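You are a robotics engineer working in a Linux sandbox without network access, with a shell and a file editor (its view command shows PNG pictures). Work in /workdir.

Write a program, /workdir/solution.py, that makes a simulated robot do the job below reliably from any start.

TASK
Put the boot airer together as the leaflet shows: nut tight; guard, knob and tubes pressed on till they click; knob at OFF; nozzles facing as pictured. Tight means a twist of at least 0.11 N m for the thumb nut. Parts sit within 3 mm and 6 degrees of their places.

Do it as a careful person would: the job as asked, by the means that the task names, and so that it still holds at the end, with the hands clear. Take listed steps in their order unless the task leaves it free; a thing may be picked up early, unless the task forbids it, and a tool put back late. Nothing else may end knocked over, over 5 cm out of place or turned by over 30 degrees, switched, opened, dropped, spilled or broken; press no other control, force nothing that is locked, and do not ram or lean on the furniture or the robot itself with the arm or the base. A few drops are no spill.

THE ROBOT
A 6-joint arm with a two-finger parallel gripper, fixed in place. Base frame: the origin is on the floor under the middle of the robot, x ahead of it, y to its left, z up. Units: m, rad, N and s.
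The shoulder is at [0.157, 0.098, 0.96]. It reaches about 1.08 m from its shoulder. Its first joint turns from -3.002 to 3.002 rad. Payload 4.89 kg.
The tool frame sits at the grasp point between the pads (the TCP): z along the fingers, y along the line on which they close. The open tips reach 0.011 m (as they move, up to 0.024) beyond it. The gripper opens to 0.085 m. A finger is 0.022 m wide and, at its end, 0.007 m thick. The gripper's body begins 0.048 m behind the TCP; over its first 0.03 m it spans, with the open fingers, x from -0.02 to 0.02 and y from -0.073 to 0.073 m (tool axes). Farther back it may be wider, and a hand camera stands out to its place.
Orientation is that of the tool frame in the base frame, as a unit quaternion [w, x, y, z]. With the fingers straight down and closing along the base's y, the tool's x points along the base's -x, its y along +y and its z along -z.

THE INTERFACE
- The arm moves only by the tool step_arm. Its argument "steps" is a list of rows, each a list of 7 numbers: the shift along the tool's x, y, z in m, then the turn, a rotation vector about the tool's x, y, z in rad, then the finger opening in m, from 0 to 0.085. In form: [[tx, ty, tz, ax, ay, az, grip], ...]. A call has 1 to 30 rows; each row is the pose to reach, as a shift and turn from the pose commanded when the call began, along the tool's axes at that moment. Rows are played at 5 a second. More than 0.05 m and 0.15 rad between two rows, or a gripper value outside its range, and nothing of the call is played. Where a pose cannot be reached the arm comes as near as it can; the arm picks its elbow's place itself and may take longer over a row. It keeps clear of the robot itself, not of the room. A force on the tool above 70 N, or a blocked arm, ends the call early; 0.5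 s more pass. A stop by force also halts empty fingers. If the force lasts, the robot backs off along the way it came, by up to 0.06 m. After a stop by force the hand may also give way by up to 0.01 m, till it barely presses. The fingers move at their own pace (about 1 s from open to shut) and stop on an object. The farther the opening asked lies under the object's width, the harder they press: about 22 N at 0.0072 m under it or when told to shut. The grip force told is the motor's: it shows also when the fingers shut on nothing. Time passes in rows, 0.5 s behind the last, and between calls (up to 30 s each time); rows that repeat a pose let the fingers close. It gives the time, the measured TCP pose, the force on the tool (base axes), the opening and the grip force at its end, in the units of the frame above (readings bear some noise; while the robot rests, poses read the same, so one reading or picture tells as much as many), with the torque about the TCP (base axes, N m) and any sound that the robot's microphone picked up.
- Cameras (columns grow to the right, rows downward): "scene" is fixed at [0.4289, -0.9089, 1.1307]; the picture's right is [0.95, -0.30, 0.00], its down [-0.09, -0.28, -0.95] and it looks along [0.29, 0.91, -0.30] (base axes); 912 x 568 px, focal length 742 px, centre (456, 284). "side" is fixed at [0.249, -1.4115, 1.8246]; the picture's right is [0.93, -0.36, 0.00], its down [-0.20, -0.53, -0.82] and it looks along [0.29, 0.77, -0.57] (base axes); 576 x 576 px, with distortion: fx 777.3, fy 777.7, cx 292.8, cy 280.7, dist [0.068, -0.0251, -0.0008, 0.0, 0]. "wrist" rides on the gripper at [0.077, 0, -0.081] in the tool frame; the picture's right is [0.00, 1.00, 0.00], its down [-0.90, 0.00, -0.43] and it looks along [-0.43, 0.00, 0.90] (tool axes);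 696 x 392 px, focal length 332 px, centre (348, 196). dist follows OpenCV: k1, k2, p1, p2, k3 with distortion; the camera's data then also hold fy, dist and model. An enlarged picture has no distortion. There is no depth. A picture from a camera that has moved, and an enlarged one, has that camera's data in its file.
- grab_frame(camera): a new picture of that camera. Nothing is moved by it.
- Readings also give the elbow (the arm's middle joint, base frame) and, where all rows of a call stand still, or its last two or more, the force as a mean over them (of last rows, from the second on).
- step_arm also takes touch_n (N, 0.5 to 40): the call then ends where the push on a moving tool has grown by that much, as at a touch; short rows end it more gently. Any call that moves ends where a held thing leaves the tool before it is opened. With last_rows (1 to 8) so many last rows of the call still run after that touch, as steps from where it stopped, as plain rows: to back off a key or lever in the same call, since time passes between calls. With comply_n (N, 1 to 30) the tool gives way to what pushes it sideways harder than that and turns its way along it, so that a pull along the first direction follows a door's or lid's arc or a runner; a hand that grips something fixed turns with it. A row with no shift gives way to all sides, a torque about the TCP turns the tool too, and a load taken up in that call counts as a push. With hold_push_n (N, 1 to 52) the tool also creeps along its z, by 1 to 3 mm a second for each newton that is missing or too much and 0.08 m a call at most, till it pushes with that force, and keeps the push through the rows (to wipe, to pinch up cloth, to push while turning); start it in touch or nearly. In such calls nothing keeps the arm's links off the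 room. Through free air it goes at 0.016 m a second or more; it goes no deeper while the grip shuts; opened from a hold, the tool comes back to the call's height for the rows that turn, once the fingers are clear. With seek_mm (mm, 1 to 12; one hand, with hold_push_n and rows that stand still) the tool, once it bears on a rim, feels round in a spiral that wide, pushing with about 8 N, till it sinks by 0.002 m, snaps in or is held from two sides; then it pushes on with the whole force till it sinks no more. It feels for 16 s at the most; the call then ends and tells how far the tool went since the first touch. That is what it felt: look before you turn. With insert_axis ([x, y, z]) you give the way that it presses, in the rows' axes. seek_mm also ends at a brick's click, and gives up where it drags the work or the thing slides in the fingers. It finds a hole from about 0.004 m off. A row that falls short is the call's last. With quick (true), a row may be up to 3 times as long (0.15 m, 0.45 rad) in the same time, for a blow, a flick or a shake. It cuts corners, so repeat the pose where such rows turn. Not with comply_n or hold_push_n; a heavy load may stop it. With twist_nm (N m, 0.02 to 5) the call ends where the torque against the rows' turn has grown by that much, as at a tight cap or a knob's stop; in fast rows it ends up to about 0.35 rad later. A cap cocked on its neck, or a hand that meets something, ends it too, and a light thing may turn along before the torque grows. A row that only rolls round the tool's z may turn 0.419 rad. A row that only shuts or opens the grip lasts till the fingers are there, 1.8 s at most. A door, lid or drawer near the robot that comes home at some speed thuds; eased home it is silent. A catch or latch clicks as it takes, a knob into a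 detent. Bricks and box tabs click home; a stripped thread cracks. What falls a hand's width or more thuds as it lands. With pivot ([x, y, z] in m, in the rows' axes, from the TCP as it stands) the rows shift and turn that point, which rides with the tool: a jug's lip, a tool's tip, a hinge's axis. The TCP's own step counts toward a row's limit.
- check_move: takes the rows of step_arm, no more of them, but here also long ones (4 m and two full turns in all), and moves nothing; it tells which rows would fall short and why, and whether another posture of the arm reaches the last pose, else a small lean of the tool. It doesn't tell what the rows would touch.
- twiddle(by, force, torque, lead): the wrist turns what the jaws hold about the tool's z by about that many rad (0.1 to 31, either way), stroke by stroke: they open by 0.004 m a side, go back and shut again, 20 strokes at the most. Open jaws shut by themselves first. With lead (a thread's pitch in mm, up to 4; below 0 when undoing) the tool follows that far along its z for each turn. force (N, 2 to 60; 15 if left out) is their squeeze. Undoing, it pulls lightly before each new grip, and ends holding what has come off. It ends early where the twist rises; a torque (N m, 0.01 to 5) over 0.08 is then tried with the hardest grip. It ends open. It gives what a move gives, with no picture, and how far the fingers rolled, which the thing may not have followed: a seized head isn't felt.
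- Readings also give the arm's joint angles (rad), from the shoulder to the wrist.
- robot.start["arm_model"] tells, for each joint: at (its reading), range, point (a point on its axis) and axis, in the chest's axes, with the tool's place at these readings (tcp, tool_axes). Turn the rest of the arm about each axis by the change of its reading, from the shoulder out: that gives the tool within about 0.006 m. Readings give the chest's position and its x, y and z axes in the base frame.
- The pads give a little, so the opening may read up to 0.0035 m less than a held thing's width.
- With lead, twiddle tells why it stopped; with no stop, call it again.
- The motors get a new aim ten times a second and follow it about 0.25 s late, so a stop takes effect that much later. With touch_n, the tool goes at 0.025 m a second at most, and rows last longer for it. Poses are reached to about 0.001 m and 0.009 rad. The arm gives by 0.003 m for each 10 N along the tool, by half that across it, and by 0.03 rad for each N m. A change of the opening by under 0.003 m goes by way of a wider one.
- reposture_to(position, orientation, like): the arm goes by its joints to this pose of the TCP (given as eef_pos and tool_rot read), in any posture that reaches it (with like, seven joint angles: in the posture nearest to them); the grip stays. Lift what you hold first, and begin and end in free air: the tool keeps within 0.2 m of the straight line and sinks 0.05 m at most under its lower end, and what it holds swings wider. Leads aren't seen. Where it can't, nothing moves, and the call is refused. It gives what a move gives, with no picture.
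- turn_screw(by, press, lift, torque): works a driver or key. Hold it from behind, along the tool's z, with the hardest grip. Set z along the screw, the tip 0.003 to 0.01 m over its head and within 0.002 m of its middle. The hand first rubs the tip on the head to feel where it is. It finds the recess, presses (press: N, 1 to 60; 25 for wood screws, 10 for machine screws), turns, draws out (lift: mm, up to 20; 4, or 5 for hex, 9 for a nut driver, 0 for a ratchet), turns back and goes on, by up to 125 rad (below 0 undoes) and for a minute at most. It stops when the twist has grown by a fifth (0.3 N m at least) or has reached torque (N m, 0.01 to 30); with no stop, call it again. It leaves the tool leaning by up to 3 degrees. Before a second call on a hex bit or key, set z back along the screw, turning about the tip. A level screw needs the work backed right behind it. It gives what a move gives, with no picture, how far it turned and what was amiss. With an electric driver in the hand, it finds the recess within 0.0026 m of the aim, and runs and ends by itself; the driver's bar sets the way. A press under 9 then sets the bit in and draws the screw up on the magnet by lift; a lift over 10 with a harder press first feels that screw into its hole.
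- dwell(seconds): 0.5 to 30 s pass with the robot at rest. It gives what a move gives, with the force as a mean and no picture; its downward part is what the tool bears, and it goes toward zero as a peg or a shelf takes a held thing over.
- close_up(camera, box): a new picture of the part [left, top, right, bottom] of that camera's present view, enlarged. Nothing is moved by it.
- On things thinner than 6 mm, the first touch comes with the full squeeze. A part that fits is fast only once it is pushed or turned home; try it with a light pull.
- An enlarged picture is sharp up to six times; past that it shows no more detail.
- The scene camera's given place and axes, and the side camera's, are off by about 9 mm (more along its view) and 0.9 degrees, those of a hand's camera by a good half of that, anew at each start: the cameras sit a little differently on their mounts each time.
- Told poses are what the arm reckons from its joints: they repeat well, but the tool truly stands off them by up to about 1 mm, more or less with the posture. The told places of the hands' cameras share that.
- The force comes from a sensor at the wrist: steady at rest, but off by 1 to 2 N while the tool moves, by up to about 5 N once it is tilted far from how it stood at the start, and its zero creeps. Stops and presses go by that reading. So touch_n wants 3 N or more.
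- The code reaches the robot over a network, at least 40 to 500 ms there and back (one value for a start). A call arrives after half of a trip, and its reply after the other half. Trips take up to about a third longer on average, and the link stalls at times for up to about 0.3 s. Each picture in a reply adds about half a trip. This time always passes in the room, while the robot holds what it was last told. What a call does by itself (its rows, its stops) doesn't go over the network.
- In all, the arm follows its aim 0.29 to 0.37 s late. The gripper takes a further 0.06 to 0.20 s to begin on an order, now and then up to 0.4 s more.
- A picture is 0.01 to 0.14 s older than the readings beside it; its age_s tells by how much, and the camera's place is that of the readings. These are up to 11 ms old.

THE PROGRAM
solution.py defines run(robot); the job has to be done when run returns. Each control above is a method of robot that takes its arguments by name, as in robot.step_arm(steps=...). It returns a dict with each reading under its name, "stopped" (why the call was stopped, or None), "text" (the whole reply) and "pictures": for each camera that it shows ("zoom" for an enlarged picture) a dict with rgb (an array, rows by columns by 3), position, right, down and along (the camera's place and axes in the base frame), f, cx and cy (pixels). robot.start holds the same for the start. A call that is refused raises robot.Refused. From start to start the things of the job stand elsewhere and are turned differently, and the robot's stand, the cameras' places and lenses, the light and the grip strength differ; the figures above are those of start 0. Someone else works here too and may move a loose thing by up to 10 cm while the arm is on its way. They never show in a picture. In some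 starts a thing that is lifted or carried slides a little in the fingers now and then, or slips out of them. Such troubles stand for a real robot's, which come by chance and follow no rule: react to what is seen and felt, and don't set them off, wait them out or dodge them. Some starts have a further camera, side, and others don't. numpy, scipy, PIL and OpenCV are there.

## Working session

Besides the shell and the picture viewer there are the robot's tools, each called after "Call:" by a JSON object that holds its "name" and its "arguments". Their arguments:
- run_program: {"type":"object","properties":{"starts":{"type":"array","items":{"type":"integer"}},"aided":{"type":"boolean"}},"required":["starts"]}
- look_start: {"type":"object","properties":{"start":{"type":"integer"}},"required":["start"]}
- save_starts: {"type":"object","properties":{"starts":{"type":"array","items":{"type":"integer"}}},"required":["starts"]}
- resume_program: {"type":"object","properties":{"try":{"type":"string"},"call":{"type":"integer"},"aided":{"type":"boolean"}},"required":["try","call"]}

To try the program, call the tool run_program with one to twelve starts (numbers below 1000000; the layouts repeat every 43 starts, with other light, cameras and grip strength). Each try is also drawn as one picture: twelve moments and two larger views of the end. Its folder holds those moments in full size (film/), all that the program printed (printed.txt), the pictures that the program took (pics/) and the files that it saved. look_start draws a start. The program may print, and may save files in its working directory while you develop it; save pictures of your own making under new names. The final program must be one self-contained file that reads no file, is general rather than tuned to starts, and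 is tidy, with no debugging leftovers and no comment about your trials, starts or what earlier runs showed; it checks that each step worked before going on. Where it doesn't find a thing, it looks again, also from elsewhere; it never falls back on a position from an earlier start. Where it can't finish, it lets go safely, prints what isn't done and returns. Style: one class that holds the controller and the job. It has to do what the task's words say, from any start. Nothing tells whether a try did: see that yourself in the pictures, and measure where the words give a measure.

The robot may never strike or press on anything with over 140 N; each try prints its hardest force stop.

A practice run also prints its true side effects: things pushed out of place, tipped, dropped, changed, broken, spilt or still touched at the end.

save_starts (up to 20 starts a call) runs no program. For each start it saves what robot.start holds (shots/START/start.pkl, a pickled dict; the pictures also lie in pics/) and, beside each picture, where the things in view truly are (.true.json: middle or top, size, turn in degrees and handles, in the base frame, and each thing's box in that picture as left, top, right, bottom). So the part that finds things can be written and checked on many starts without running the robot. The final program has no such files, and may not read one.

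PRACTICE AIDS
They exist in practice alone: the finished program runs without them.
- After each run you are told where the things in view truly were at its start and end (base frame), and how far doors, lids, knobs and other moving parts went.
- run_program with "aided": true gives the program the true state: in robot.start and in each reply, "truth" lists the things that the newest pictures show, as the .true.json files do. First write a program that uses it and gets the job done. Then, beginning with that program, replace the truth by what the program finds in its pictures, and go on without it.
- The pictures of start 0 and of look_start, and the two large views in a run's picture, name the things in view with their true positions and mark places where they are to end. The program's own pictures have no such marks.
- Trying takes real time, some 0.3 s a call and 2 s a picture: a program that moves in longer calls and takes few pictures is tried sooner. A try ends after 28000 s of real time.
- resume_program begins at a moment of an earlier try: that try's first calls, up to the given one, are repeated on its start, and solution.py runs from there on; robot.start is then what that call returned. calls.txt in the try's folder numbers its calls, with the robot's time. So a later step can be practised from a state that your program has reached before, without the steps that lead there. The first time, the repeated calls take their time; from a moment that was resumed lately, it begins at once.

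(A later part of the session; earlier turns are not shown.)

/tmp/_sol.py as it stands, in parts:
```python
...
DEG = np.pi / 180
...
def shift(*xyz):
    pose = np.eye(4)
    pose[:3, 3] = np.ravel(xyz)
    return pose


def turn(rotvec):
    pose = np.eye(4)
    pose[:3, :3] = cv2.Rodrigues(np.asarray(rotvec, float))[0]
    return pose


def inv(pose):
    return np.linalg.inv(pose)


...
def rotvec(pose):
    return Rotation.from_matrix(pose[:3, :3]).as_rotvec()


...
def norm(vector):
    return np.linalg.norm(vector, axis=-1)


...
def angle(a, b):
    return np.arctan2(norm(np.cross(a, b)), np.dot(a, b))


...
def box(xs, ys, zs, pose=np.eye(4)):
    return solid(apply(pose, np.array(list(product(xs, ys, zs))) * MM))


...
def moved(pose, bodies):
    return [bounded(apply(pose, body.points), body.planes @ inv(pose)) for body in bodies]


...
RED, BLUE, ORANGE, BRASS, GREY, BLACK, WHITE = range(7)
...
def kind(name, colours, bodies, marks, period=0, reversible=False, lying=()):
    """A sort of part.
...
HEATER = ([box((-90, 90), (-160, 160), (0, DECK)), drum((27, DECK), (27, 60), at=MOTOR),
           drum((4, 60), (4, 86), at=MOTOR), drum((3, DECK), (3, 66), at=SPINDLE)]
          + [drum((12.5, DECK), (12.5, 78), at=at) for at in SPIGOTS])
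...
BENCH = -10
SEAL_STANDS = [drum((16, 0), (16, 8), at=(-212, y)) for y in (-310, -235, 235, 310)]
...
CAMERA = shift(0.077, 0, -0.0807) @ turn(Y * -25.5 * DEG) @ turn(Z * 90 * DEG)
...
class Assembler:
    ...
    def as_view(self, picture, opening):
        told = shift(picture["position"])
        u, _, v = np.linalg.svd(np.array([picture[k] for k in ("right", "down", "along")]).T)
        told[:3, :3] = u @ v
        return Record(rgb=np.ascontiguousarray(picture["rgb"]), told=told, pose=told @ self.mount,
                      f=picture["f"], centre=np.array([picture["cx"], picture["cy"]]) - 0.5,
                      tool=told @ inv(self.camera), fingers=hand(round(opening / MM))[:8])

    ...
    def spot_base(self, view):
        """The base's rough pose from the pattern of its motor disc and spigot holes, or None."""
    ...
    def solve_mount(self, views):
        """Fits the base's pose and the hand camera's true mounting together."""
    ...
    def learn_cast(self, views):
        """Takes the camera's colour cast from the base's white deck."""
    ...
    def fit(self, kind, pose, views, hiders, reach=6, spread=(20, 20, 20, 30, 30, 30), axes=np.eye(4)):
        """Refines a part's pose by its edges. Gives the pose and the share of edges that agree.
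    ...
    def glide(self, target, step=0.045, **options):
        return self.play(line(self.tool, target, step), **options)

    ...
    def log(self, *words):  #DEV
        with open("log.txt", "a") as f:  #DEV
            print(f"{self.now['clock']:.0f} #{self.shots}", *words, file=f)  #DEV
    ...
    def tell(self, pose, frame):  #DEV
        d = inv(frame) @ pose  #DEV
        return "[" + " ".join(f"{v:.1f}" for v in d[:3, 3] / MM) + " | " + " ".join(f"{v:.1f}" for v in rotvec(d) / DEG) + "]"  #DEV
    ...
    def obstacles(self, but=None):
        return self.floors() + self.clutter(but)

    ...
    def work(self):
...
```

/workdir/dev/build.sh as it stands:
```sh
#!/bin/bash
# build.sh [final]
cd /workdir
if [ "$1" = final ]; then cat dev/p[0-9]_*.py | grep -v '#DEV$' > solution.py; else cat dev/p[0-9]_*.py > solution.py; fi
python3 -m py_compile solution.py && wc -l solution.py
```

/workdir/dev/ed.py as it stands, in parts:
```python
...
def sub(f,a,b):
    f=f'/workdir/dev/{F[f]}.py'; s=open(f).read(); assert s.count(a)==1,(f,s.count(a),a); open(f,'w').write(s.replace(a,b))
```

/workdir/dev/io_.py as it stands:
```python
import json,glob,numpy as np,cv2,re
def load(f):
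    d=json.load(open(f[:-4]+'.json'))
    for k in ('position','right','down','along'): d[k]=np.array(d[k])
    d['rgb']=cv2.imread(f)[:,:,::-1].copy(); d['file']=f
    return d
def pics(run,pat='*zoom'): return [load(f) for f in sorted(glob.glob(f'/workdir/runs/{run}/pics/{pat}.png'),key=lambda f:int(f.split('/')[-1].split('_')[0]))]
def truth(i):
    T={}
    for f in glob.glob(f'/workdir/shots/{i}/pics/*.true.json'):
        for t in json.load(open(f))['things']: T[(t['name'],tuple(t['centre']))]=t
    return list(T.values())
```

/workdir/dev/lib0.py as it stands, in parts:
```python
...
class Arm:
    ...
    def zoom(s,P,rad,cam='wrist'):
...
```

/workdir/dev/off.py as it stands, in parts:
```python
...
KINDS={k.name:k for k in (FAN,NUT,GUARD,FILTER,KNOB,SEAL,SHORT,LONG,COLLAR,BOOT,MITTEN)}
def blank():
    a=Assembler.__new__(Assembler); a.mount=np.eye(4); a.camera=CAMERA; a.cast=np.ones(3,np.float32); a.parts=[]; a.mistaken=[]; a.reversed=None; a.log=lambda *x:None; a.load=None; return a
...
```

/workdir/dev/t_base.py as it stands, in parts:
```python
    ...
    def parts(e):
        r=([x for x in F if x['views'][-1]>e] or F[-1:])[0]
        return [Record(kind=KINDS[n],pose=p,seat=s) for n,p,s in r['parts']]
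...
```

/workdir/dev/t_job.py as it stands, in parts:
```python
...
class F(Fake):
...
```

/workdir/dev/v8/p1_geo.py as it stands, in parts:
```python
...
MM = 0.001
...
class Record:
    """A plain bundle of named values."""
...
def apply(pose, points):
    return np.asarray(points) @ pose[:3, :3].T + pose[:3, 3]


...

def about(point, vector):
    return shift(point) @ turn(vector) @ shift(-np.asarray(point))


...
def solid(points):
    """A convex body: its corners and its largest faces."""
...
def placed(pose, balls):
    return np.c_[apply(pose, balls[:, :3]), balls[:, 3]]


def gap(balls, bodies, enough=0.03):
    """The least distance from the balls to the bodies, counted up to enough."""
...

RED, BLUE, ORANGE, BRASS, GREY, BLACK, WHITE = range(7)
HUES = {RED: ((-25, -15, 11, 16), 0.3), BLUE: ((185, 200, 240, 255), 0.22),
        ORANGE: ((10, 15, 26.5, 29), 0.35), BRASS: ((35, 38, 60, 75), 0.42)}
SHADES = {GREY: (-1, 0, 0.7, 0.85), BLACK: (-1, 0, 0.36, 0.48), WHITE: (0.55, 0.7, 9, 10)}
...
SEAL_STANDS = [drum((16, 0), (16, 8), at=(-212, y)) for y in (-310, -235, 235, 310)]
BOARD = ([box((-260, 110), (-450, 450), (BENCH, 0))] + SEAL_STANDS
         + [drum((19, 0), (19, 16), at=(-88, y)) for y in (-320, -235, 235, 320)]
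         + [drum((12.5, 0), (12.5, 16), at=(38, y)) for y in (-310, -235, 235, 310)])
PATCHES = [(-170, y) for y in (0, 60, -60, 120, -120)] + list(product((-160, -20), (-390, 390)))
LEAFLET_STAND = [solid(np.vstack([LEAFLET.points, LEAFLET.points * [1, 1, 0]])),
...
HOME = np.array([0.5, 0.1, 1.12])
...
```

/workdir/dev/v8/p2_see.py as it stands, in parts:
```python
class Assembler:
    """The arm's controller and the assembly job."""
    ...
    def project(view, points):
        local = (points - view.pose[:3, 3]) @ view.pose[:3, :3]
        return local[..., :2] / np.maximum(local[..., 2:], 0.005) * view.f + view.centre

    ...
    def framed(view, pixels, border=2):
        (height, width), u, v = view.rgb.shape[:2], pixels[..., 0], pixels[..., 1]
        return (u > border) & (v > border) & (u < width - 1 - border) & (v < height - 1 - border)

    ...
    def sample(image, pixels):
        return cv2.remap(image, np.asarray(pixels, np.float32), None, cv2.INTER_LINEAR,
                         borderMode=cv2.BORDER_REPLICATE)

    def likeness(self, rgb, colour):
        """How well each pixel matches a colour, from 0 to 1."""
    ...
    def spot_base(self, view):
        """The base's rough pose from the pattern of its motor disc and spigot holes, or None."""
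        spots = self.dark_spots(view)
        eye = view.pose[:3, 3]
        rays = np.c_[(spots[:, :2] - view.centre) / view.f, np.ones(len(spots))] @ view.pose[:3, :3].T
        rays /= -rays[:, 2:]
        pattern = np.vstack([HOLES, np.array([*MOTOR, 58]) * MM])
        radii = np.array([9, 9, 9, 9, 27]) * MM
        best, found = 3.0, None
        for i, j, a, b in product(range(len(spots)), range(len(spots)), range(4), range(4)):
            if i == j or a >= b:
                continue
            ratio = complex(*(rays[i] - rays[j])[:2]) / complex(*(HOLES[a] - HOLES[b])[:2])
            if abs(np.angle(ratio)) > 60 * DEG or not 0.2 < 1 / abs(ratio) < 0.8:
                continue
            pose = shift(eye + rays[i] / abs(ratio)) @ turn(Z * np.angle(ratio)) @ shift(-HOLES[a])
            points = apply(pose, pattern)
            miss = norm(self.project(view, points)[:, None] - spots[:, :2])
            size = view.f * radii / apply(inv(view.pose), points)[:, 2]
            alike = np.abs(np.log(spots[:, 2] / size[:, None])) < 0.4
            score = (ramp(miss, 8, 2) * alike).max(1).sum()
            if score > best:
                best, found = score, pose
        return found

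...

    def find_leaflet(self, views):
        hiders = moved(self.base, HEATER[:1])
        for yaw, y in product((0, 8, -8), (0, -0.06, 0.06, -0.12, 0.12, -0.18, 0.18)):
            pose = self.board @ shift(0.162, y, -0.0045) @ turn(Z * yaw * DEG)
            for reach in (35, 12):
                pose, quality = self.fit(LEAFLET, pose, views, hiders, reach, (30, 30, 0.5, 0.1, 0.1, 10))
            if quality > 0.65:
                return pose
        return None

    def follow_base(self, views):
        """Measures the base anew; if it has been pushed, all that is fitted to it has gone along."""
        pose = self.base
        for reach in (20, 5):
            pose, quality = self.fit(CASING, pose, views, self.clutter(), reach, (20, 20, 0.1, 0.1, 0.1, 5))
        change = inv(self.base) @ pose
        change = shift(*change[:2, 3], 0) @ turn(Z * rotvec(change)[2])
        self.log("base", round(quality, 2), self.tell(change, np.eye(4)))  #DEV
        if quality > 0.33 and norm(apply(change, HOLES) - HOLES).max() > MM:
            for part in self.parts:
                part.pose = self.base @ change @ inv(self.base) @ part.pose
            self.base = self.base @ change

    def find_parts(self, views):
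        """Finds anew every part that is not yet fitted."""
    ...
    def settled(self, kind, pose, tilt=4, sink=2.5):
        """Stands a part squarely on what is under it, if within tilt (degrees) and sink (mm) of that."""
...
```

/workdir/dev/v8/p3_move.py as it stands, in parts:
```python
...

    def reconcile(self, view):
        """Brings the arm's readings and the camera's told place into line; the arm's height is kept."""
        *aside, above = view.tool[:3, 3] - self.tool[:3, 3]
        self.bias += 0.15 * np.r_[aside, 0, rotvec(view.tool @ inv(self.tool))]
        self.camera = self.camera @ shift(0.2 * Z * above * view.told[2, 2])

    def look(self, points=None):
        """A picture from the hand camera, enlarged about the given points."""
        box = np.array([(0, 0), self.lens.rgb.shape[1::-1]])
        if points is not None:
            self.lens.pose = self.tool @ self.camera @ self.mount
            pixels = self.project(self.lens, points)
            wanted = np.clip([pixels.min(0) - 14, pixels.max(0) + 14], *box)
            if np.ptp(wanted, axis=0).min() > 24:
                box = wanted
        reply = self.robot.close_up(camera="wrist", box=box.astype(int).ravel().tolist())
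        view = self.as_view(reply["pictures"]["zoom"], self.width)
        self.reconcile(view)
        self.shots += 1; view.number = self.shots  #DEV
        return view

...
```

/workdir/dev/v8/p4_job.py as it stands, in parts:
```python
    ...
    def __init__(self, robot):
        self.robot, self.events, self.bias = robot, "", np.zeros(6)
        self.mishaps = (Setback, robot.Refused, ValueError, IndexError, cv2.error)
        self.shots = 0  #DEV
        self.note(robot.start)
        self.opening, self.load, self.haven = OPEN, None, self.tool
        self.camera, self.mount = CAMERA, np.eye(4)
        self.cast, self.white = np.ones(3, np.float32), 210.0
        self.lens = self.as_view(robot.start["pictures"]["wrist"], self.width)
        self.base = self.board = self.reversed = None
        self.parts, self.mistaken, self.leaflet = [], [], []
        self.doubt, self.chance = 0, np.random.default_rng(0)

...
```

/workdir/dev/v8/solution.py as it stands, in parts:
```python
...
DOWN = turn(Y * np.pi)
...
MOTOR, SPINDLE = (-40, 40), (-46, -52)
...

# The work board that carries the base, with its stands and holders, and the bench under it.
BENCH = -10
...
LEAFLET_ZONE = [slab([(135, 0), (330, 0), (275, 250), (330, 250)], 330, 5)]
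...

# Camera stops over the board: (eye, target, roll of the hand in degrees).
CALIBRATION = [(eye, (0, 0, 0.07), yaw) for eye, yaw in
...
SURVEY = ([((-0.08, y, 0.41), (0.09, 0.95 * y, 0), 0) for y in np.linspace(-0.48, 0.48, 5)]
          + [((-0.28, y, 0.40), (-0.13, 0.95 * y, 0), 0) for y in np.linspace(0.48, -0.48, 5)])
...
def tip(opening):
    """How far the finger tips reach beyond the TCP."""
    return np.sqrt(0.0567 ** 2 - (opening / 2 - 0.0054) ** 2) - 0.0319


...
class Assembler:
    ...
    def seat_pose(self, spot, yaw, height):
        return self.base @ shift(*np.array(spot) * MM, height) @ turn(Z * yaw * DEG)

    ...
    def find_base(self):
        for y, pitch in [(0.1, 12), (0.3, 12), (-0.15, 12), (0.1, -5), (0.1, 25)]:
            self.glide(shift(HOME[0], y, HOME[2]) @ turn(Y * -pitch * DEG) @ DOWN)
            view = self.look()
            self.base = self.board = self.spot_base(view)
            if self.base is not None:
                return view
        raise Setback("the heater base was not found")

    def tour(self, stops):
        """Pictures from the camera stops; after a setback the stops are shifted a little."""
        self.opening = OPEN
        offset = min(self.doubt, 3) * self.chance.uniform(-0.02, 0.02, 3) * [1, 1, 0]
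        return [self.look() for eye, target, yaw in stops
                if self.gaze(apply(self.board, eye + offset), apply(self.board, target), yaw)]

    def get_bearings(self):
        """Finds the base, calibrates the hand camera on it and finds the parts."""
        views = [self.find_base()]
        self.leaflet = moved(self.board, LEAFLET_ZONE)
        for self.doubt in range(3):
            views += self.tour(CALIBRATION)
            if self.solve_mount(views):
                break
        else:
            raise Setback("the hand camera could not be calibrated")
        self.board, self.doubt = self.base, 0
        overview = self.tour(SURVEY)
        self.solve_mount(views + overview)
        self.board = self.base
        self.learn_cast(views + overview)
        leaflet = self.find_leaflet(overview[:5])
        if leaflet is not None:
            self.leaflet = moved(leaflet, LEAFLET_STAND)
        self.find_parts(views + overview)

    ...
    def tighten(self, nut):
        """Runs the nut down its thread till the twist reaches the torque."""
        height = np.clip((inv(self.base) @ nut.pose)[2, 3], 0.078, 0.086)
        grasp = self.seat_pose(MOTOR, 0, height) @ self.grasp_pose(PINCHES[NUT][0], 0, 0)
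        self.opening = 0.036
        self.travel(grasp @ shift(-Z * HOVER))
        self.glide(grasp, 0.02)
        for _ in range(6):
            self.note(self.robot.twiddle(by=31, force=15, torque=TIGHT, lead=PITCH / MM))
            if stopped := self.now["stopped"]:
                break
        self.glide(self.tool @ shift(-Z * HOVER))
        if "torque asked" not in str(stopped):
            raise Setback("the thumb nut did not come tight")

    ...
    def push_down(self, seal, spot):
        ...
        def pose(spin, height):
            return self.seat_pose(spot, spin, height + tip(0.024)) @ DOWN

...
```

```bash
cd /workdir; export OMP_NUM_THREADS=1; cat > /tmp/e.py <<'E'
exec(open('/workdir/dev/ed.py').read())
s=open('/workdir/dev/p3_move.py').read()
old=s[s.index('    def reconcile'):s.index('    def look(')]
sub('m',old,'''    def reconcile(self, view):
        """Brings the arm's readings and the camera's told place into line, by recursive least squares.

        What turns with the hand is put down to the camera's place on it; the arm's height is kept.
        """
        slopes = np.c_[self.tool[:3, :3], X, Y]
        self.evidence += slopes.T @ slopes
        change = np.linalg.solve(self.evidence, slopes.T @ (view.tool - self.tool)[:3, 3])
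        self.camera = shift(change[:3]) @ self.camera
        self.bias += np.r_[change[3:], 0, 0.15 * rotvec(view.tool @ inv(self.tool))]

''')
sub('j',"self.camera, self.mount = CAMERA, np.eye(4)","self.camera, self.mount, self.evidence = CAMERA, np.eye(4), 0.03 * np.eye(5)")
sub('g',"RED, BLUE, ORANGE, BRASS, GREY, BLACK, WHITE = range(7)","RED, BLUE, ORANGE, BRASS, GREY, BLACK, WHITE, GREEN = range(8)")
sub('g',"BRASS: ((35, 38, 60, 75), 0.42)}","BRASS: ((35, 38, 60, 75), 0.42),\n        GREEN: ((90, 105, 170, 185), 0.08)}")
sub('g','''BOARD = ([box((-260, 110), (-450, 450), (BENCH, 0))] + SEAL_STANDS
''','''MAT = kind("work board", [GREEN], [box((-260, 110), (-450, 450), (-1, 0))], [np.zeros((0, 9))], period=180)
BOARD = ([box((-260, 110), (-450, 450), (BENCH, 0))] + SEAL_STANDS
''')
sub('v',"if abs(np.angle(ratio)) > 60 * DEG or not 0.2","if not 0.2")
sub('v','''    def find_leaflet(self''','''    def find_board(self, views):
        """Measures the board by its outline; its top lies in the plane that the base stands on."""
        pose, hiders = self.base @ level(inv(self.base) @ self.board), moved(self.base, HEATER[:1])
        for reach in (120, 30, 6):
            pose, quality = self.fit(MAT, pose, views, hiders, reach, (100, 100, 0.1, 0.01, 0.01, 20))
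        self.log("board", round(quality, 2), self.tell(pose, self.base))  #DEV
        if quality > 0.2:
            self.board = self.base @ level(inv(self.base) @ pose)
        return quality > 0.2

    def find_leaflet(self''')
sub('v','''        change = inv(self.base) @ pose
        change = shift(*change[:2, 3], 0) @ turn(Z * rotvec(change)[2])
''','''        change = level(inv(self.base) @ pose)
''')
sub('g','''def about(point''','''def level(pose):
    """The part of a pose that keeps to the x-y plane."""
    return shift(*pose[:2, 3], 0) @ turn(Z * rotvec(pose)[2])


def about(point''')
E
python3 /tmp/e.py; grep -n "level" dev/p[0-9]_*.py | cut -c1-120; cat > dev/t_board.py <<'E'
exec(open('/workdir/dev/off.py').read())
rng=np.random.default_rng(0)
for d in sorted(glob.glob('/workdir/runs/'+sys.argv[1])):
    run=d.split('/')[-1]; fs=sorted(glob.glob(d+'/pics/*zoom.png'),key=lambda f:int(f.split('/')[-1].split('_')[0]))
    a=blank(); V=[a.as_view(load(f),.085) for f in fs[:16]]; out=[]; a.log=lambda *x:out.append(f'{x[1]} {x[2]}')
    t=time.time(); a.base=a.spot_base(V[0]); ok=a.solve_mount(V[:6]); a.learn_cast(V[:6]); t=time.time()
    a.board=shift(a.base[:3,3]+[rng.uniform(-.1,.03),rng.uniform(-.1,.1),0])@turn(Z*rng.uniform(-6,6)*DEG); a.find_board(V[:6]); t=time.time()-t
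    a.solve_mount(V); a.find_board(V)
    print(run,ok,*out,f'{t:.1f}s',flush=True)
E
python3 dev/t_board.py '038_*'
```

```text
dev/p1_geo.py:50:def level(pose):
dev/p2_see.py:51:        for level in (0.62, 0.45):
dev/p2_see.py:52:            contours, _ = cv2.findContours((grey < level * white).astype(np.uint8), cv2.RETR_LIST,
dev/p2_see.py:374:        pose, hiders = self.base @ level(inv(self.base) @ self.board), moved(self.base, HEATER[:1])
dev/p2_see.py:379:            self.board = self.base @ level(inv(self.base) @ pose)
dev/p2_see.py:397:        change = level(inv(self.base) @ pose)
dev/p2_see.py:463:        level = min((BENCH, 0, 8, DECK), key=lambda level: abs(level - height))
dev/p2_see.py:464:        if angle(pose[:3, 2], Z) < tilt * DEG and abs(level - height) < sink:
dev/p2_see.py:465:            return shift(Z * (level - height) * MM) @ upright
dev/p3_move.py:53:    def raised(self, pose, balls, level, room):
dev/p3_move.py:54:        """The pose lifted till all is above a level, and drawn in till it is in reach and has room.""
dev/p3_move.py:55:        lift = max(0, self.board[2, 3] + level - apply(pose, balls[:, :3])[:, 2].min())
dev/p3_move.py:72:        for detour, room, level in product(DETOURS, (0.015, 0.06), np.arange(0.145, 0.36, 0.03)):
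dev/p3_move.py:73:            up, over = (self.raised(end, balls, level, room) for end in (self.tool, target))
dev/p3_move.py:153:        """The part's own frame, spun level if it is round, and also end for end if that is the same.
dev/p4_job.py:401:        """Frees a seal that rides on its spigot's rim: one finger levels it, the other centres it."""
dev/p4_job.py:424:        """Presses a hanging seal level with its spigot's top, then strokes it down to the deck."""
038_start30 True 0.78 [-1.3 -0.9 -0.3 | 0.0 0.0 0.0] 0.9 [-1.4 0.0 -0.7 | -0.0 0.0 0.0] 0.6s
038_start31 True 0.64 [21.4 26.9 -0.1 | 0.0 -0.0 -179.3] 0.89 [21.0 55.5 -0.3 | 0.0 0.0 -179.3] 0.5s
038_start32 True 0.69 [5.8 -36.2 -0.5 | -0.0 0.0 1.2] 0.75 [5.9 -36.6 -0.8 | -0.0 0.0 1.2] 0.7s
038_start33 True 0.72 [-1.5 -0.7 -0.4 | 0.0 -0.0 -0.0] 0.78 [-1.5 -0.3 -0.7 | 0.0 0.0 -0.0] 0.6s
038_start34 True 0.54 [-1.1 -146.2 -0.2 | -0.0 0.0 0.0] 0.51 [-1.4 -149.7 -0.4 | -0.0 0.0 0.0] 0.6s
038_start35 True 0.65 [-1.4 71.1 -0.4 | 0.0 -0.0 0.0] 0.59 [-1.6 71.8 -0.5 | 0.0 0.0 0.0] 0.6s
038_start36 True 0.8 [-1.9 -0.5 -0.3 | -0.0 -0.0 -0.0] 0.86 [-1.9 0.1 -0.8 | -0.0 0.0 0.0] 0.6s
038_start37 True 0.68 [-1.5 -1.3 -0.4 | 0.0 -0.0 -0.1] 0.82 [-1.6 0.2 -0.8 | -0.0 0.0 0.0] 0.5s
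038_start38 True 0.74 [-1.2 0.3 -0.3 | -0.0 -0.0 0.0] 0.87 [-1.6 0.3 -0.8 | -0.0 0.0 0.0] 0.7s
038_start39 True 0.82 [-1.5 -1.1 -0.2 | 0.0 -0.0 -0.0] 0.84 [-1.9 -0.2 -0.7 | -0.0 0.0 -0.0] 0.3s
038_start40 True 0.73 [-1.3 1.2 -0.3 | -0.0 -0.0 0.1] 0.77 [-1.5 0.7 -0.7 | 0.0 0.0 0.0] 0.5s
038_start41 True 0.63 [-1.0 -0.2 -0.2 | 0.0 0.0 0.0] 0.76 [-1.3 -0.0 -0.7 | 0.0 0.0 0.0] 0.3s
```

```bash
cd /workdir; export OMP_NUM_THREADS=1; cat > /tmp/e.py <<'E'
exec(open('/workdir/dev/ed.py').read())
s=open('/workdir/dev/p2_see.py').read()
old=s[s.index('    def find_board'):s.index('    def find_leaflet')]
sub('v',old,'''    def spot_board(self, views):
        """The board's rough pose: where its shape covers the most green in the plane under the base."""
        cells = np.dstack([*np.mgrid[-0.6:0.6:0.01, -0.9:0.9:0.01, :1]]) + self.base[:3, 3]
        green = np.zeros(cells.shape[:2])
        for view in views:
            pixels = self.project(view, cells)
            like = self.likeness(self.sample(cv2.blur(view.rgb, (5, 5)), pixels), GREEN)
            green += (like - 0.3) * self.framed(view, pixels)
        cover = cv2.blur(np.clip(green, -0.3, 0.7), (91, 37), borderType=cv2.BORDER_CONSTANT)
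        return shift(cells.reshape(-1, 3)[cover.argmax()] - MAT.points.mean(0))

    def fit_board(self, rough, views):
        """Measures the board by its outline; tells whether that showed."""
        pose, hiders = self.base @ planar(inv(self.base) @ rough), moved(self.base, HEATER[:1])
        for reach in (30, 6):
            pose, quality = self.fit(MAT, pose, views, hiders, reach, (50, 50, 0.01, 0.001, 0.001, 20))
        self.board = self.base @ planar(inv(self.base) @ pose)
        self.log("board", round(quality, 2), self.tell(rough, self.base)[:12], self.tell(pose, self.base))  #DEV
        return quality > 0.2

''')
sub('v',"change = level(","change = planar(")
sub('g',"def level(pose)","def planar(pose)")
sub('g','''MAT = kind("work board", [GREEN], [box((-260, 110), (-450, 450), (-1, 0))], [np.zeros((0, 9))], period=180)
''','')
sub('g','''PATCHES = ''','''MAT = kind("work board", [GREEN], BOARD[:1], [np.zeros((0, 9))], period=180)
PATCHES = ''')
E
python3 /tmp/e.py; sed -i 's/a.board=shift.*; a.find_board(V\[:6\])/a.fit_board(a.spot_board(V[:6])@turn(Z*rng.uniform(-5,5)*DEG),V[:6])/; s/a.find_board(V)/a.fit_board(a.board,V)/' dev/t_board.py; python3 dev/t_board.py '03[78]_*'
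```

```text
037_start108 True 0.64 [-5.0 0.1 5. 0.6 [-1.8 -2.2 0 0.2s
037_start110 True 0.51 [-5.0 -10.0  0.58 [-1.2 0.7 0. 0.2s
037_start111 True 0.49 [-4.9 -10.0  0.6 [-1.2 1.2 -0 0.2s
037_start113 True 0.67 [-5.0 -10.0  0.64 [-1.4 -1.1 0 0.4s
037_start115 True 0.57 [-5.0 -10.0  0.66 [-1.2 -0.8 0 0.6s
037_start130 True 0.58 [-5.0 0.1 5. 0.6 [-1.2 -0.6 - 0.4s
037_start133 True 0.55 [-5.1 -10.0  0.63 [-1.1 -1.0 - 0.2s
037_start135 True 0.6 [-5.0 0.0 5. 0.63 [-0.9 1.6 0. 0.5s
037_start137 True 0.48 [-4.9 -10.1  0.56 [-0.8 1.4 0. 0.3s
037_start139 True 0.64 [-5.0 -10.0  0.61 [-1.6 -0.9 - 0.5s
037_start141 True 0.56 [-5.0 0.1 5. 0.67 [-0.9 -0.5 0 0.4s
037_start143 True 0.63 [-5.0 -10.0  0.59 [-1.8 0.4 0. 0.5s
038_start30 True 0.6 [-5.0 -10.0  0.74 [-1.2 -0.8 0 0.4s
038_start31 True 0.77 [24.2 60.3 5 0.77 [19.0 55.5 - 0.4s
038_start32 True 0.52 [5.6 -29.9 4 0.62 [5.3 -36.1 - 0.4s
038_start33 True 0.63 [-5.0 -10.0  0.59 [-1.2 -1.1 0 0.2s
038_start34 True 0.53 [-5.0 -10.0  0.6 [-1.2 -0.3 - 0.2s
038_start35 True 0.74 [-5.0 -10.0  0.68 [-1.0 -1.5 - 0.2s
038_start36 True 0.76 [-5.0 0.1 5. 0.73 [-1.7 -0.7 - 0.2s
038_start37 True 0.6 [-5.0 -10.0  0.67 [-1.4 -1.7 0 0.5s
038_start38 True 0.52 [-5.0 -10.0  0.71 [-1.1 0.6 0. 0.2s
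038_start39 True 0.78 [-5.0 0.0 5. 0.76 [-1.3 -1.2 - 0.2s
038_start40 True 0.69 [-5.0 -10.0  0.62 [-1.1 1.4 0. 0.4s
038_start41 True 0.53 [-5.0 -10.0  0.57 [-1.0 -0.4 0 0.2s
```

```bash
cd /workdir; export OMP_NUM_THREADS=1; cat > /tmp/e.py <<'E'
exec(open('/workdir/dev/ed.py').read())
s=open('/workdir/dev/p2_see.py').read()
old=s[s.index('    def fit_board'):s.index('    def find_leaflet')]
sub('v',old,'''    def find_board(self, views):
        """Measures the board by its outline, if that shows; its top is the plane that the base stands on."""
        pose = self.base @ planar(inv(self.base) @ self.spot_board(views))
        hiders = moved(self.base, HEATER[:1])
        for reach in (30, 6):
            pose, quality = self.fit(MAT, pose, views, hiders, reach, (50, 50, 0.01, 0.001, 0.001, 20))
        self.log("board", round(quality, 2), self.tell(pose, self.base))  #DEV
        self.board = self.base @ planar(inv(self.base) @ (pose if quality > 0.3 else self.board))

''')
sub('g','''MAT = kind("work board", [GREEN], BOARD[:1], [np.zeros((0, 9))], period=180)''','''MAT = kind("work board", [GREEN], [box((-262, 109), (-450, 450), (-1, 0))], [np.zeros((0, 9))], period=180)''')
sub('g',"# The work board that carries the base, with its stands and holders, and the bench under it.","# The work board that carries the base, with its stands and holders, and the bench under it:\n# x away from the robot, y to the left, z up from the board's top (mm).")
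sub('g',"# Camera stops over the board: (eye","# Camera stops over the base and over the board: (eye")
sub('j','''            self.base = self.board = self.spot_base(view)
            if self.base is not None:
''','''            self.base = self.spot_base(view)
            if self.base is not None:
''')
sub('j','''        self.leaflet = moved(self.board, LEAFLET_ZONE)
''','''        self.board = shift(self.base[:3, 3])
        self.leaflet = moved(self.board, LEAFLET_ZONE)
''')
sub('j','''        self.board, self.doubt = self.base, 0
        overview = self.tour(SURVEY)
        self.solve_mount(views + overview)
        self.board = self.base
        self.learn_cast(views + overview)
''','''        self.learn_cast(views)
        self.find_board(views)
        self.leaflet, self.doubt = moved(self.board, LEAFLET_ZONE), 0
        overview = self.tour(SURVEY)
        views += overview
        self.solve_mount(views)
        self.learn_cast(views)
        self.find_board(views)
''')
sub('j',"self.find_parts(views + overview)","self.find_parts(views)")
sub('j',"calibrates the hand camera on it and finds the parts.","calibrates the hand camera on it, then finds the board, leaflet and parts.")
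sub('j',"grasp = self.seat_pose(MOTOR, 0, height) @ self.grasp_pose","grasp = shift(self.seat_pose(MOTOR, 0, height)[:3, 3]) @ self.grasp_pose")
sub('j',"return self.seat_pose(spot, spin, height + tip(0.024)) @ DOWN","return shift(self.seat_pose(spot, 0, height + tip(0.024))[:3, 3]) @ turn(Z * spin * DEG) @ DOWN")
E
python3 /tmp/e.py; sed -i 's/a.fit_board(a.spot_board.*,V\[:6\])/a.board=a.base; a.find_board(V[:6])/; s/a.fit_board(a.board,V)/a.find_board(V)/' dev/t_board.py; python3 dev/t_board.py '0[23][08]_*' | awk '{print $1,$3,$4,$5,$10,$11,$12,$13,$18}' | sed 's/_start/ /' | paste - - - ; bash dev/build.sh; awk 'length>110' solution.py | grep -v DEV; cat dev/t_far.py
```

```text
020 1 0.45 [0.7 -1.8 -0.0] 0.58 [0.6 0.1 0.0]	020 45 0.6 [0.4 -0.9 -0.1] 0.63 [0.4 0.0 -0.0]	020 46 0.6 [0.9 1.3 0.1] 0.63 [0.8 0.3 0.0]
020 47 0.54 [0.8 -1.1 0.0] 0.6 [0.6 0.4 0.0]	020 5 0.55 [0.5 -1.4 -0.2] 0.59 [0.7 -0.3 0.1]	020 54 0.54 [0.7 -1.1 0.1] 0.54 [0.7 -0.6 -0.0]
020 55 0.69 [0.8 -0.9 -0.0] 0.69 [0.6 0.2 0.0]	020 57 0.55 [0.4 0.1 0.0] 0.52 [0.5 1.3 -0.0]	020 58 0.53 [0.9 -1.3 -0.1] 0.58 [0.5 -0.3 -0.0]
020 59 0.54 [0.4 2.0 0.2] 0.5 [0.6 1.1 0.0]	020 60 0.56 [0.7 -0.1 0.0] 0.64 [0.4 -0.0 -0.0]	020 8 0.55 [1.3 1.8 0.0] 0.52 [1.2 1.0 0.0]
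028 104 0.63 [0.9 1.2 0.0] 0.64 [0.6 0.7 0.0]	028 22 0.52 [0.7 -1.6 -0.1] 0.54 [0.5 0.6 0.0]	028 65 0.46 [0.8 -1.7 -0.0] 0.5 [0.7 0.8 0.0]
028 67 0.66 [1.0 0.1 0.1] 0.64 [0.6 0.0 0.0]	028 70 0.58 [0.7 -0.8 0.0] 0.67 [0.2 -0.2 0.0]	028 72 0.57 [1.0 -1.1 0.0] 0.58 [0.9 0.1 0.0]
028 87 0.41 [1.1 -2.8 -0.1] 0.43 [1.1 -1.5 -0.0]	028 89 0.6 [1.1 1.0 0.0] 0.61 [0.8 0.1 0.0]	028 91 0.6 [0.8 -0.2 0.1] 0.64 [0.5 0.2 0.0]
028 92 0.58 [1.2 1.6 0.0] 0.6 [0.8 0.6 0.0]	028 93 0.69 [0.7 0.6 0.0] 0.68 [0.7 0.0 0.0]	028 98 0.71 [0.5 -0.6 0.0] 0.72 [0.3 0.2 0.0]
030 100 0.43 [0.9 1.2 -0.0] 0.53 [0.9 0.2 0.0]	030 101 0.54 [0.8 -0.8 -0.1] 0.62 [0.6 -0.0 0.0]	030 102 0.56 [0.7 0.7 0.0] 0.65 [0.4 -0.1 0.0]
030 103 0.56 [0.1 -3.1 -0.3] 0.5 [0.6 -1.2 0.0]	030 105 0.51 [0.4 2.5 0.4] 0.47 [0.9 1.3 0.0]	030 106 0.64 [0.6 -0.6 0.1] 0.68 [0.4 0.2 0.0]
030 107 0.63 [0.7 -0.8 0.0] 0.64 [0.6 0.2 0.0]	030 94 0.58 [1.0 1.1 0.0] 0.57 [0.7 0.9 0.1]	030 95 0.61 [0.7 -0.3 0.0] 0.66 [0.5 0.2 0.0]
030 96 0.48 [0.4 -1.1 0.5] 0.48 [0.8 -0.9 -0.0]	030 97 0.58 [0.5 0.6 0.5] 0.61 [0.8 0.3 0.0]	030 99 0.64 [0.6 -0.7 0.0] 0.65 [0.4 -0.1 -0.0]
038 30 0.66 [0.9 -1.3 0.0] 0.69 [0.7 0.2 0.0]	038 31 0.86 [19.1 55.6 -179.3] 0.85 [19.1 55.6 -179.3]	038 32 0.47 [8.1 -35.8 1.2] 0.54 [8.0 -36.2 1.2]
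038 33 0.5 [0.9 -1.0 0.0] 0.54 [0.7 -0.7 0.0]	038 34 0.55 [0.9 -0.5 0.1] 0.59 [0.7 0.2 0.1]	038 35 0.62 [1.1 -1.6 -0.0] 0.64 [0.6 -0.2 0.0]
038 36 0.57 [0.5 -0.6 0.0] 0.63 [0.4 0.1 0.0]	038 37 0.47 [0.9 -1.5 -0.0] 0.58 [0.7 0.3 0.0]	038 38 0.65 [1.0 0.6 0.0] 0.68 [0.5 0.3 0.0]
038 39 0.68 [0.7 -1.2 0.0] 0.66 [0.3 -0.2 -0.0]	038 40 0.57 [0.9 1.4 0.1] 0.56 [0.7 1.0 0.0]	038 41 0.56 [1.1 -0.3 0.0] 0.59 [0.9 -0.1 0.0]
1874 solution.py
"""dry runs of stored worlds (also mirrored) at far stands; only the far or tilted parts are really planned"""
__name__='x'
exec(open('/workdir/dev/t_job.py').read())
W=pickle.load(open('/workdir/dev/worlds.pkl','rb'))
M=np.diag([1.,-1,1,1])
def far(s,mirror,xy,reach=.86):
    w=W[s]; a=Assembler(F(0)); out=[]
    def log(*x):
        if x[0]=='SETBACK' or (x[0]=='plan' and (x[2]>12 or x[4]=='aside')):
            t=' '.join(map(str,x[1:]))
            if t not in out: out.append(t)
    a.clings=lambda p:False; a.log=log; a.keep=lambda *x:None; a.refit=lambda part,start,*x:(start,1.0); a.find_parts=lambda v:None; a.tour=lambda s:[]
    sd=a.set_down
    def set_down(place):
        p=a.load; sd(place); p.pose=place
    a.set_down=set_down
    a.base=a.board=shift(*xy,.75); m=M if mirror else np.eye(4)
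    a.leaflet=[solid(apply(a.base@m@inv(w['base']),p)) for p in w['leaflet']]
    a.parts=[Record(kind=KINDS[n],pose=a.settled(KINDS[n],a.base@m@inv(w['base'])@p@m,9,4),seat=None,shifted=False) for n,p in w['parts']]
    a.glide(shift(HOME)@DOWN); failed=[]
    for st in STEPS:
        P=[p for p in a.parts if p.kind is st.kind]
        try:
            for n in range(4):
                if not a.look_ahead(st): break
                out.append('^early@'+st.kind.name)
        except Setback as e: log('SETBACK','early',e); a.load=None; a.robot.held=False
        if any(norm((p.pose[:3,3]-SHOULDER)[:2])>reach for p in P):
            for n in range(6):
                try: a.fit_next(st)
                except Setback as e:
                    log('SETBACK',e); os.environ.get('TB') and __import__('traceback').print_exc(); a.load=None; a.robot.held=False; break
                if not a.free_spots(st): break
            failed+=[f"{p.kind.name} r{norm((p.pose[:3,3]-SHOULDER)[:2]):.2f} {desc(a,p.kind,p.pose)}" for p in P if not p.seat]
        for p in P:
            if not p.seat: p.seat=a.free_spots(st)[0]; p.pose=a.seat_pose(p.seat,(st.yaws or [0])[0],st.seat)
    return a,failed,out
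if len(sys.argv)>2:
    os.chdir('/tmp'); xy=float(sys.argv[1]),float(sys.argv[2])
    for s in (map(int,sys.argv[3:]) if sys.argv[3:] else sorted(W)):
        for mirror in (0,1):
            t=time.time(); a,failed,out=far(s,mirror,xy if xy[0] else W[s]['base'][:2,3])
            if failed or out: print(s,mirror,f'{time.time()-t:.0f}s','FAIL' if failed else 'ok',failed,out,flush=True)
```

```bash
cd /workdir; export OMP_NUM_THREADS=1; sed -i 's/box((-262, 109)/box((-261, 109)/' dev/p1_geo.py; sed -i 's/(pose if quality > 0.3 else self.board)/(pose if quality > 0.25 else self.board)/' dev/p2_see.py; cat > dev/t_turn.py <<'E'
"""dry runs with the heater shifted and turned on the board"""
__name__='x'
exec(open('/workdir/dev/t_job.py').read())
W=pickle.load(open('/workdir/dev/worlds.pkl','rb')); os.chdir('/tmp'); rng=np.random.default_rng(int(sys.argv[1]))
for xy,h in [((.826,.195),(20,55,180)),((.826,-.015),(20,-55,180)),((.625,.035),(-20,0,180)),((.826,.1),(-50,30,90)),((.625,.1),(-90,0,-90)),((.725,.1),(-40,0,25)),((.775,.1),(-40,0,160))]:
    s=rng.choice(list(W)); w=W[s]; a=Assembler(F(0)); out=[]
    def log(*x):
        if x[0]=='SETBACK' or (x[0]=='plan' and (x[2]>7 or x[4]=='aside')):
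            t=' '.join(map(str,x[1:]))
            if t not in out: out.append(t)
    a.clings=lambda p:False; a.log=log; a.keep=lambda *x:None; a.refit=lambda part,start,*x:(start,1.0); a.find_parts=lambda v:None
    def gb():
        a.board=shift(*xy,.75); a.base=a.board@shift(h[0]*MM,h[1]*MM,0)@turn(Z*h[2]*DEG)
        a.leaflet=[solid(apply(a.board@inv(w['base']),p)) for p in w['leaflet']]
        a.parts=[Record(kind=KINDS[n],pose=a.settled(KINDS[n],a.board@inv(w['base'])@p,9,4),seat=None,shifted=False) for n,p in w['parts']]
        for p in a.parts:
            if gap(placed(p.pose,p.kind.skin),moved(a.base,HEATER))<.018:
                while True:
                    p.pose=a.board@shift(rng.uniform(-.23,.08),rng.uniform(-.42,.42),0)@turn(Z*rng.uniform(0,7))
                    if gap(placed(p.pose,p.kind.skin),a.obstacles(p)[1:5]+a.obstacles(p)[6:])>.015: break
        a.glide(shift(HOME)@DOWN)
    a.get_bearings=gb; t=time.time()
    with contextlib.redirect_stdout(io.StringIO()) as o: a.work()
    print(s,xy,h,f'{time.time()-t:.0f}s',out,o.getvalue()[-60:].strip(),flush=True)
E
timeout 560 python3 dev/t_turn.py 0
```

```text
13 (0.826, 0.195) (20, 55, 180) 27s [] The boot airer is assembled.
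0 (0.826, -0.015) (20, -55, 180) 27s ['long tube 8.2 (0, 0.0, 80, 46) ((50, -62), 75)', 'boot nozzle 13.9 (2, 90.0, 110, 75) aside', 'boot nozzle 11.8 (2, 90.0, 60, 75) ((50, 62), 0)'] The boot airer is assembled.
1 (0.625, 0.035) (-20, 0, 180) 19s [] The boot airer is assembled.
6 (0.826, 0.1) (-50, 30, 90) 37s ['long tube 1.0 (0, 0.0, -10, 46) aside', 'fan wheel 8.8 (1, 45.0, 20, 61) ((-40, 40), 225)', 'mitten nozzle 15.5 (1, 90.0, 120, 64) aside', 'mitten nozzle 12.3 (1, 90.0, 70, 64) ((-20, -128), 90)'] The boot airer is assembled.
10 (0.625, 0.1) (-90, 0, -90) 23s [] The boot airer is assembled.
9 (0.725, 0.1) (-40, 0, 25) 21s [] The boot airer is assembled.
17 (0.775, 0.1) (-40, 0, 160) 23s [] The boot airer is assembled.
```

```bash
cd /workdir; export OMP_NUM_THREADS=1; cat > /tmp/t7.py <<'E'
exec(open('/workdir/dev/off.py').read())
n=bad=0; T=[]
for d in sorted(glob.glob('/workdir/runs/0[23]*_start*')):
    run=d.split('/')[-1]; fs=sorted(glob.glob(d+'/pics/*zoom.png'),key=lambda f:int(f.split('/')[-1].split('_')[0]))
    if not fs or not fs[0].endswith('002_zoom.png') and not fs[0].endswith('003_zoom.png'): continue
    a=blank(); V=[a.as_view(load(f),.085) for f in fs[:5]]; t=time.time()
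    B=[a.spot_base(v) for v in V]; T.append(time.time()-t); n+=1
    ref=np.median([b for b in B if b is not None],0)
    s=''.join('.' if b is None else 'x' if norm((b-ref)[:3,3])<.04 and norm((b-ref)[:3,0])<.1 else 'W' for b in B)
    if s!='xxxxx': print(run,s)
print(n,max(T))
E
timeout 500 python3 /tmp/t7.py; bash dev/build.sh
```

```text
038_start31 xx.xx
100 1.7699267864227295
1874 solution.py
```

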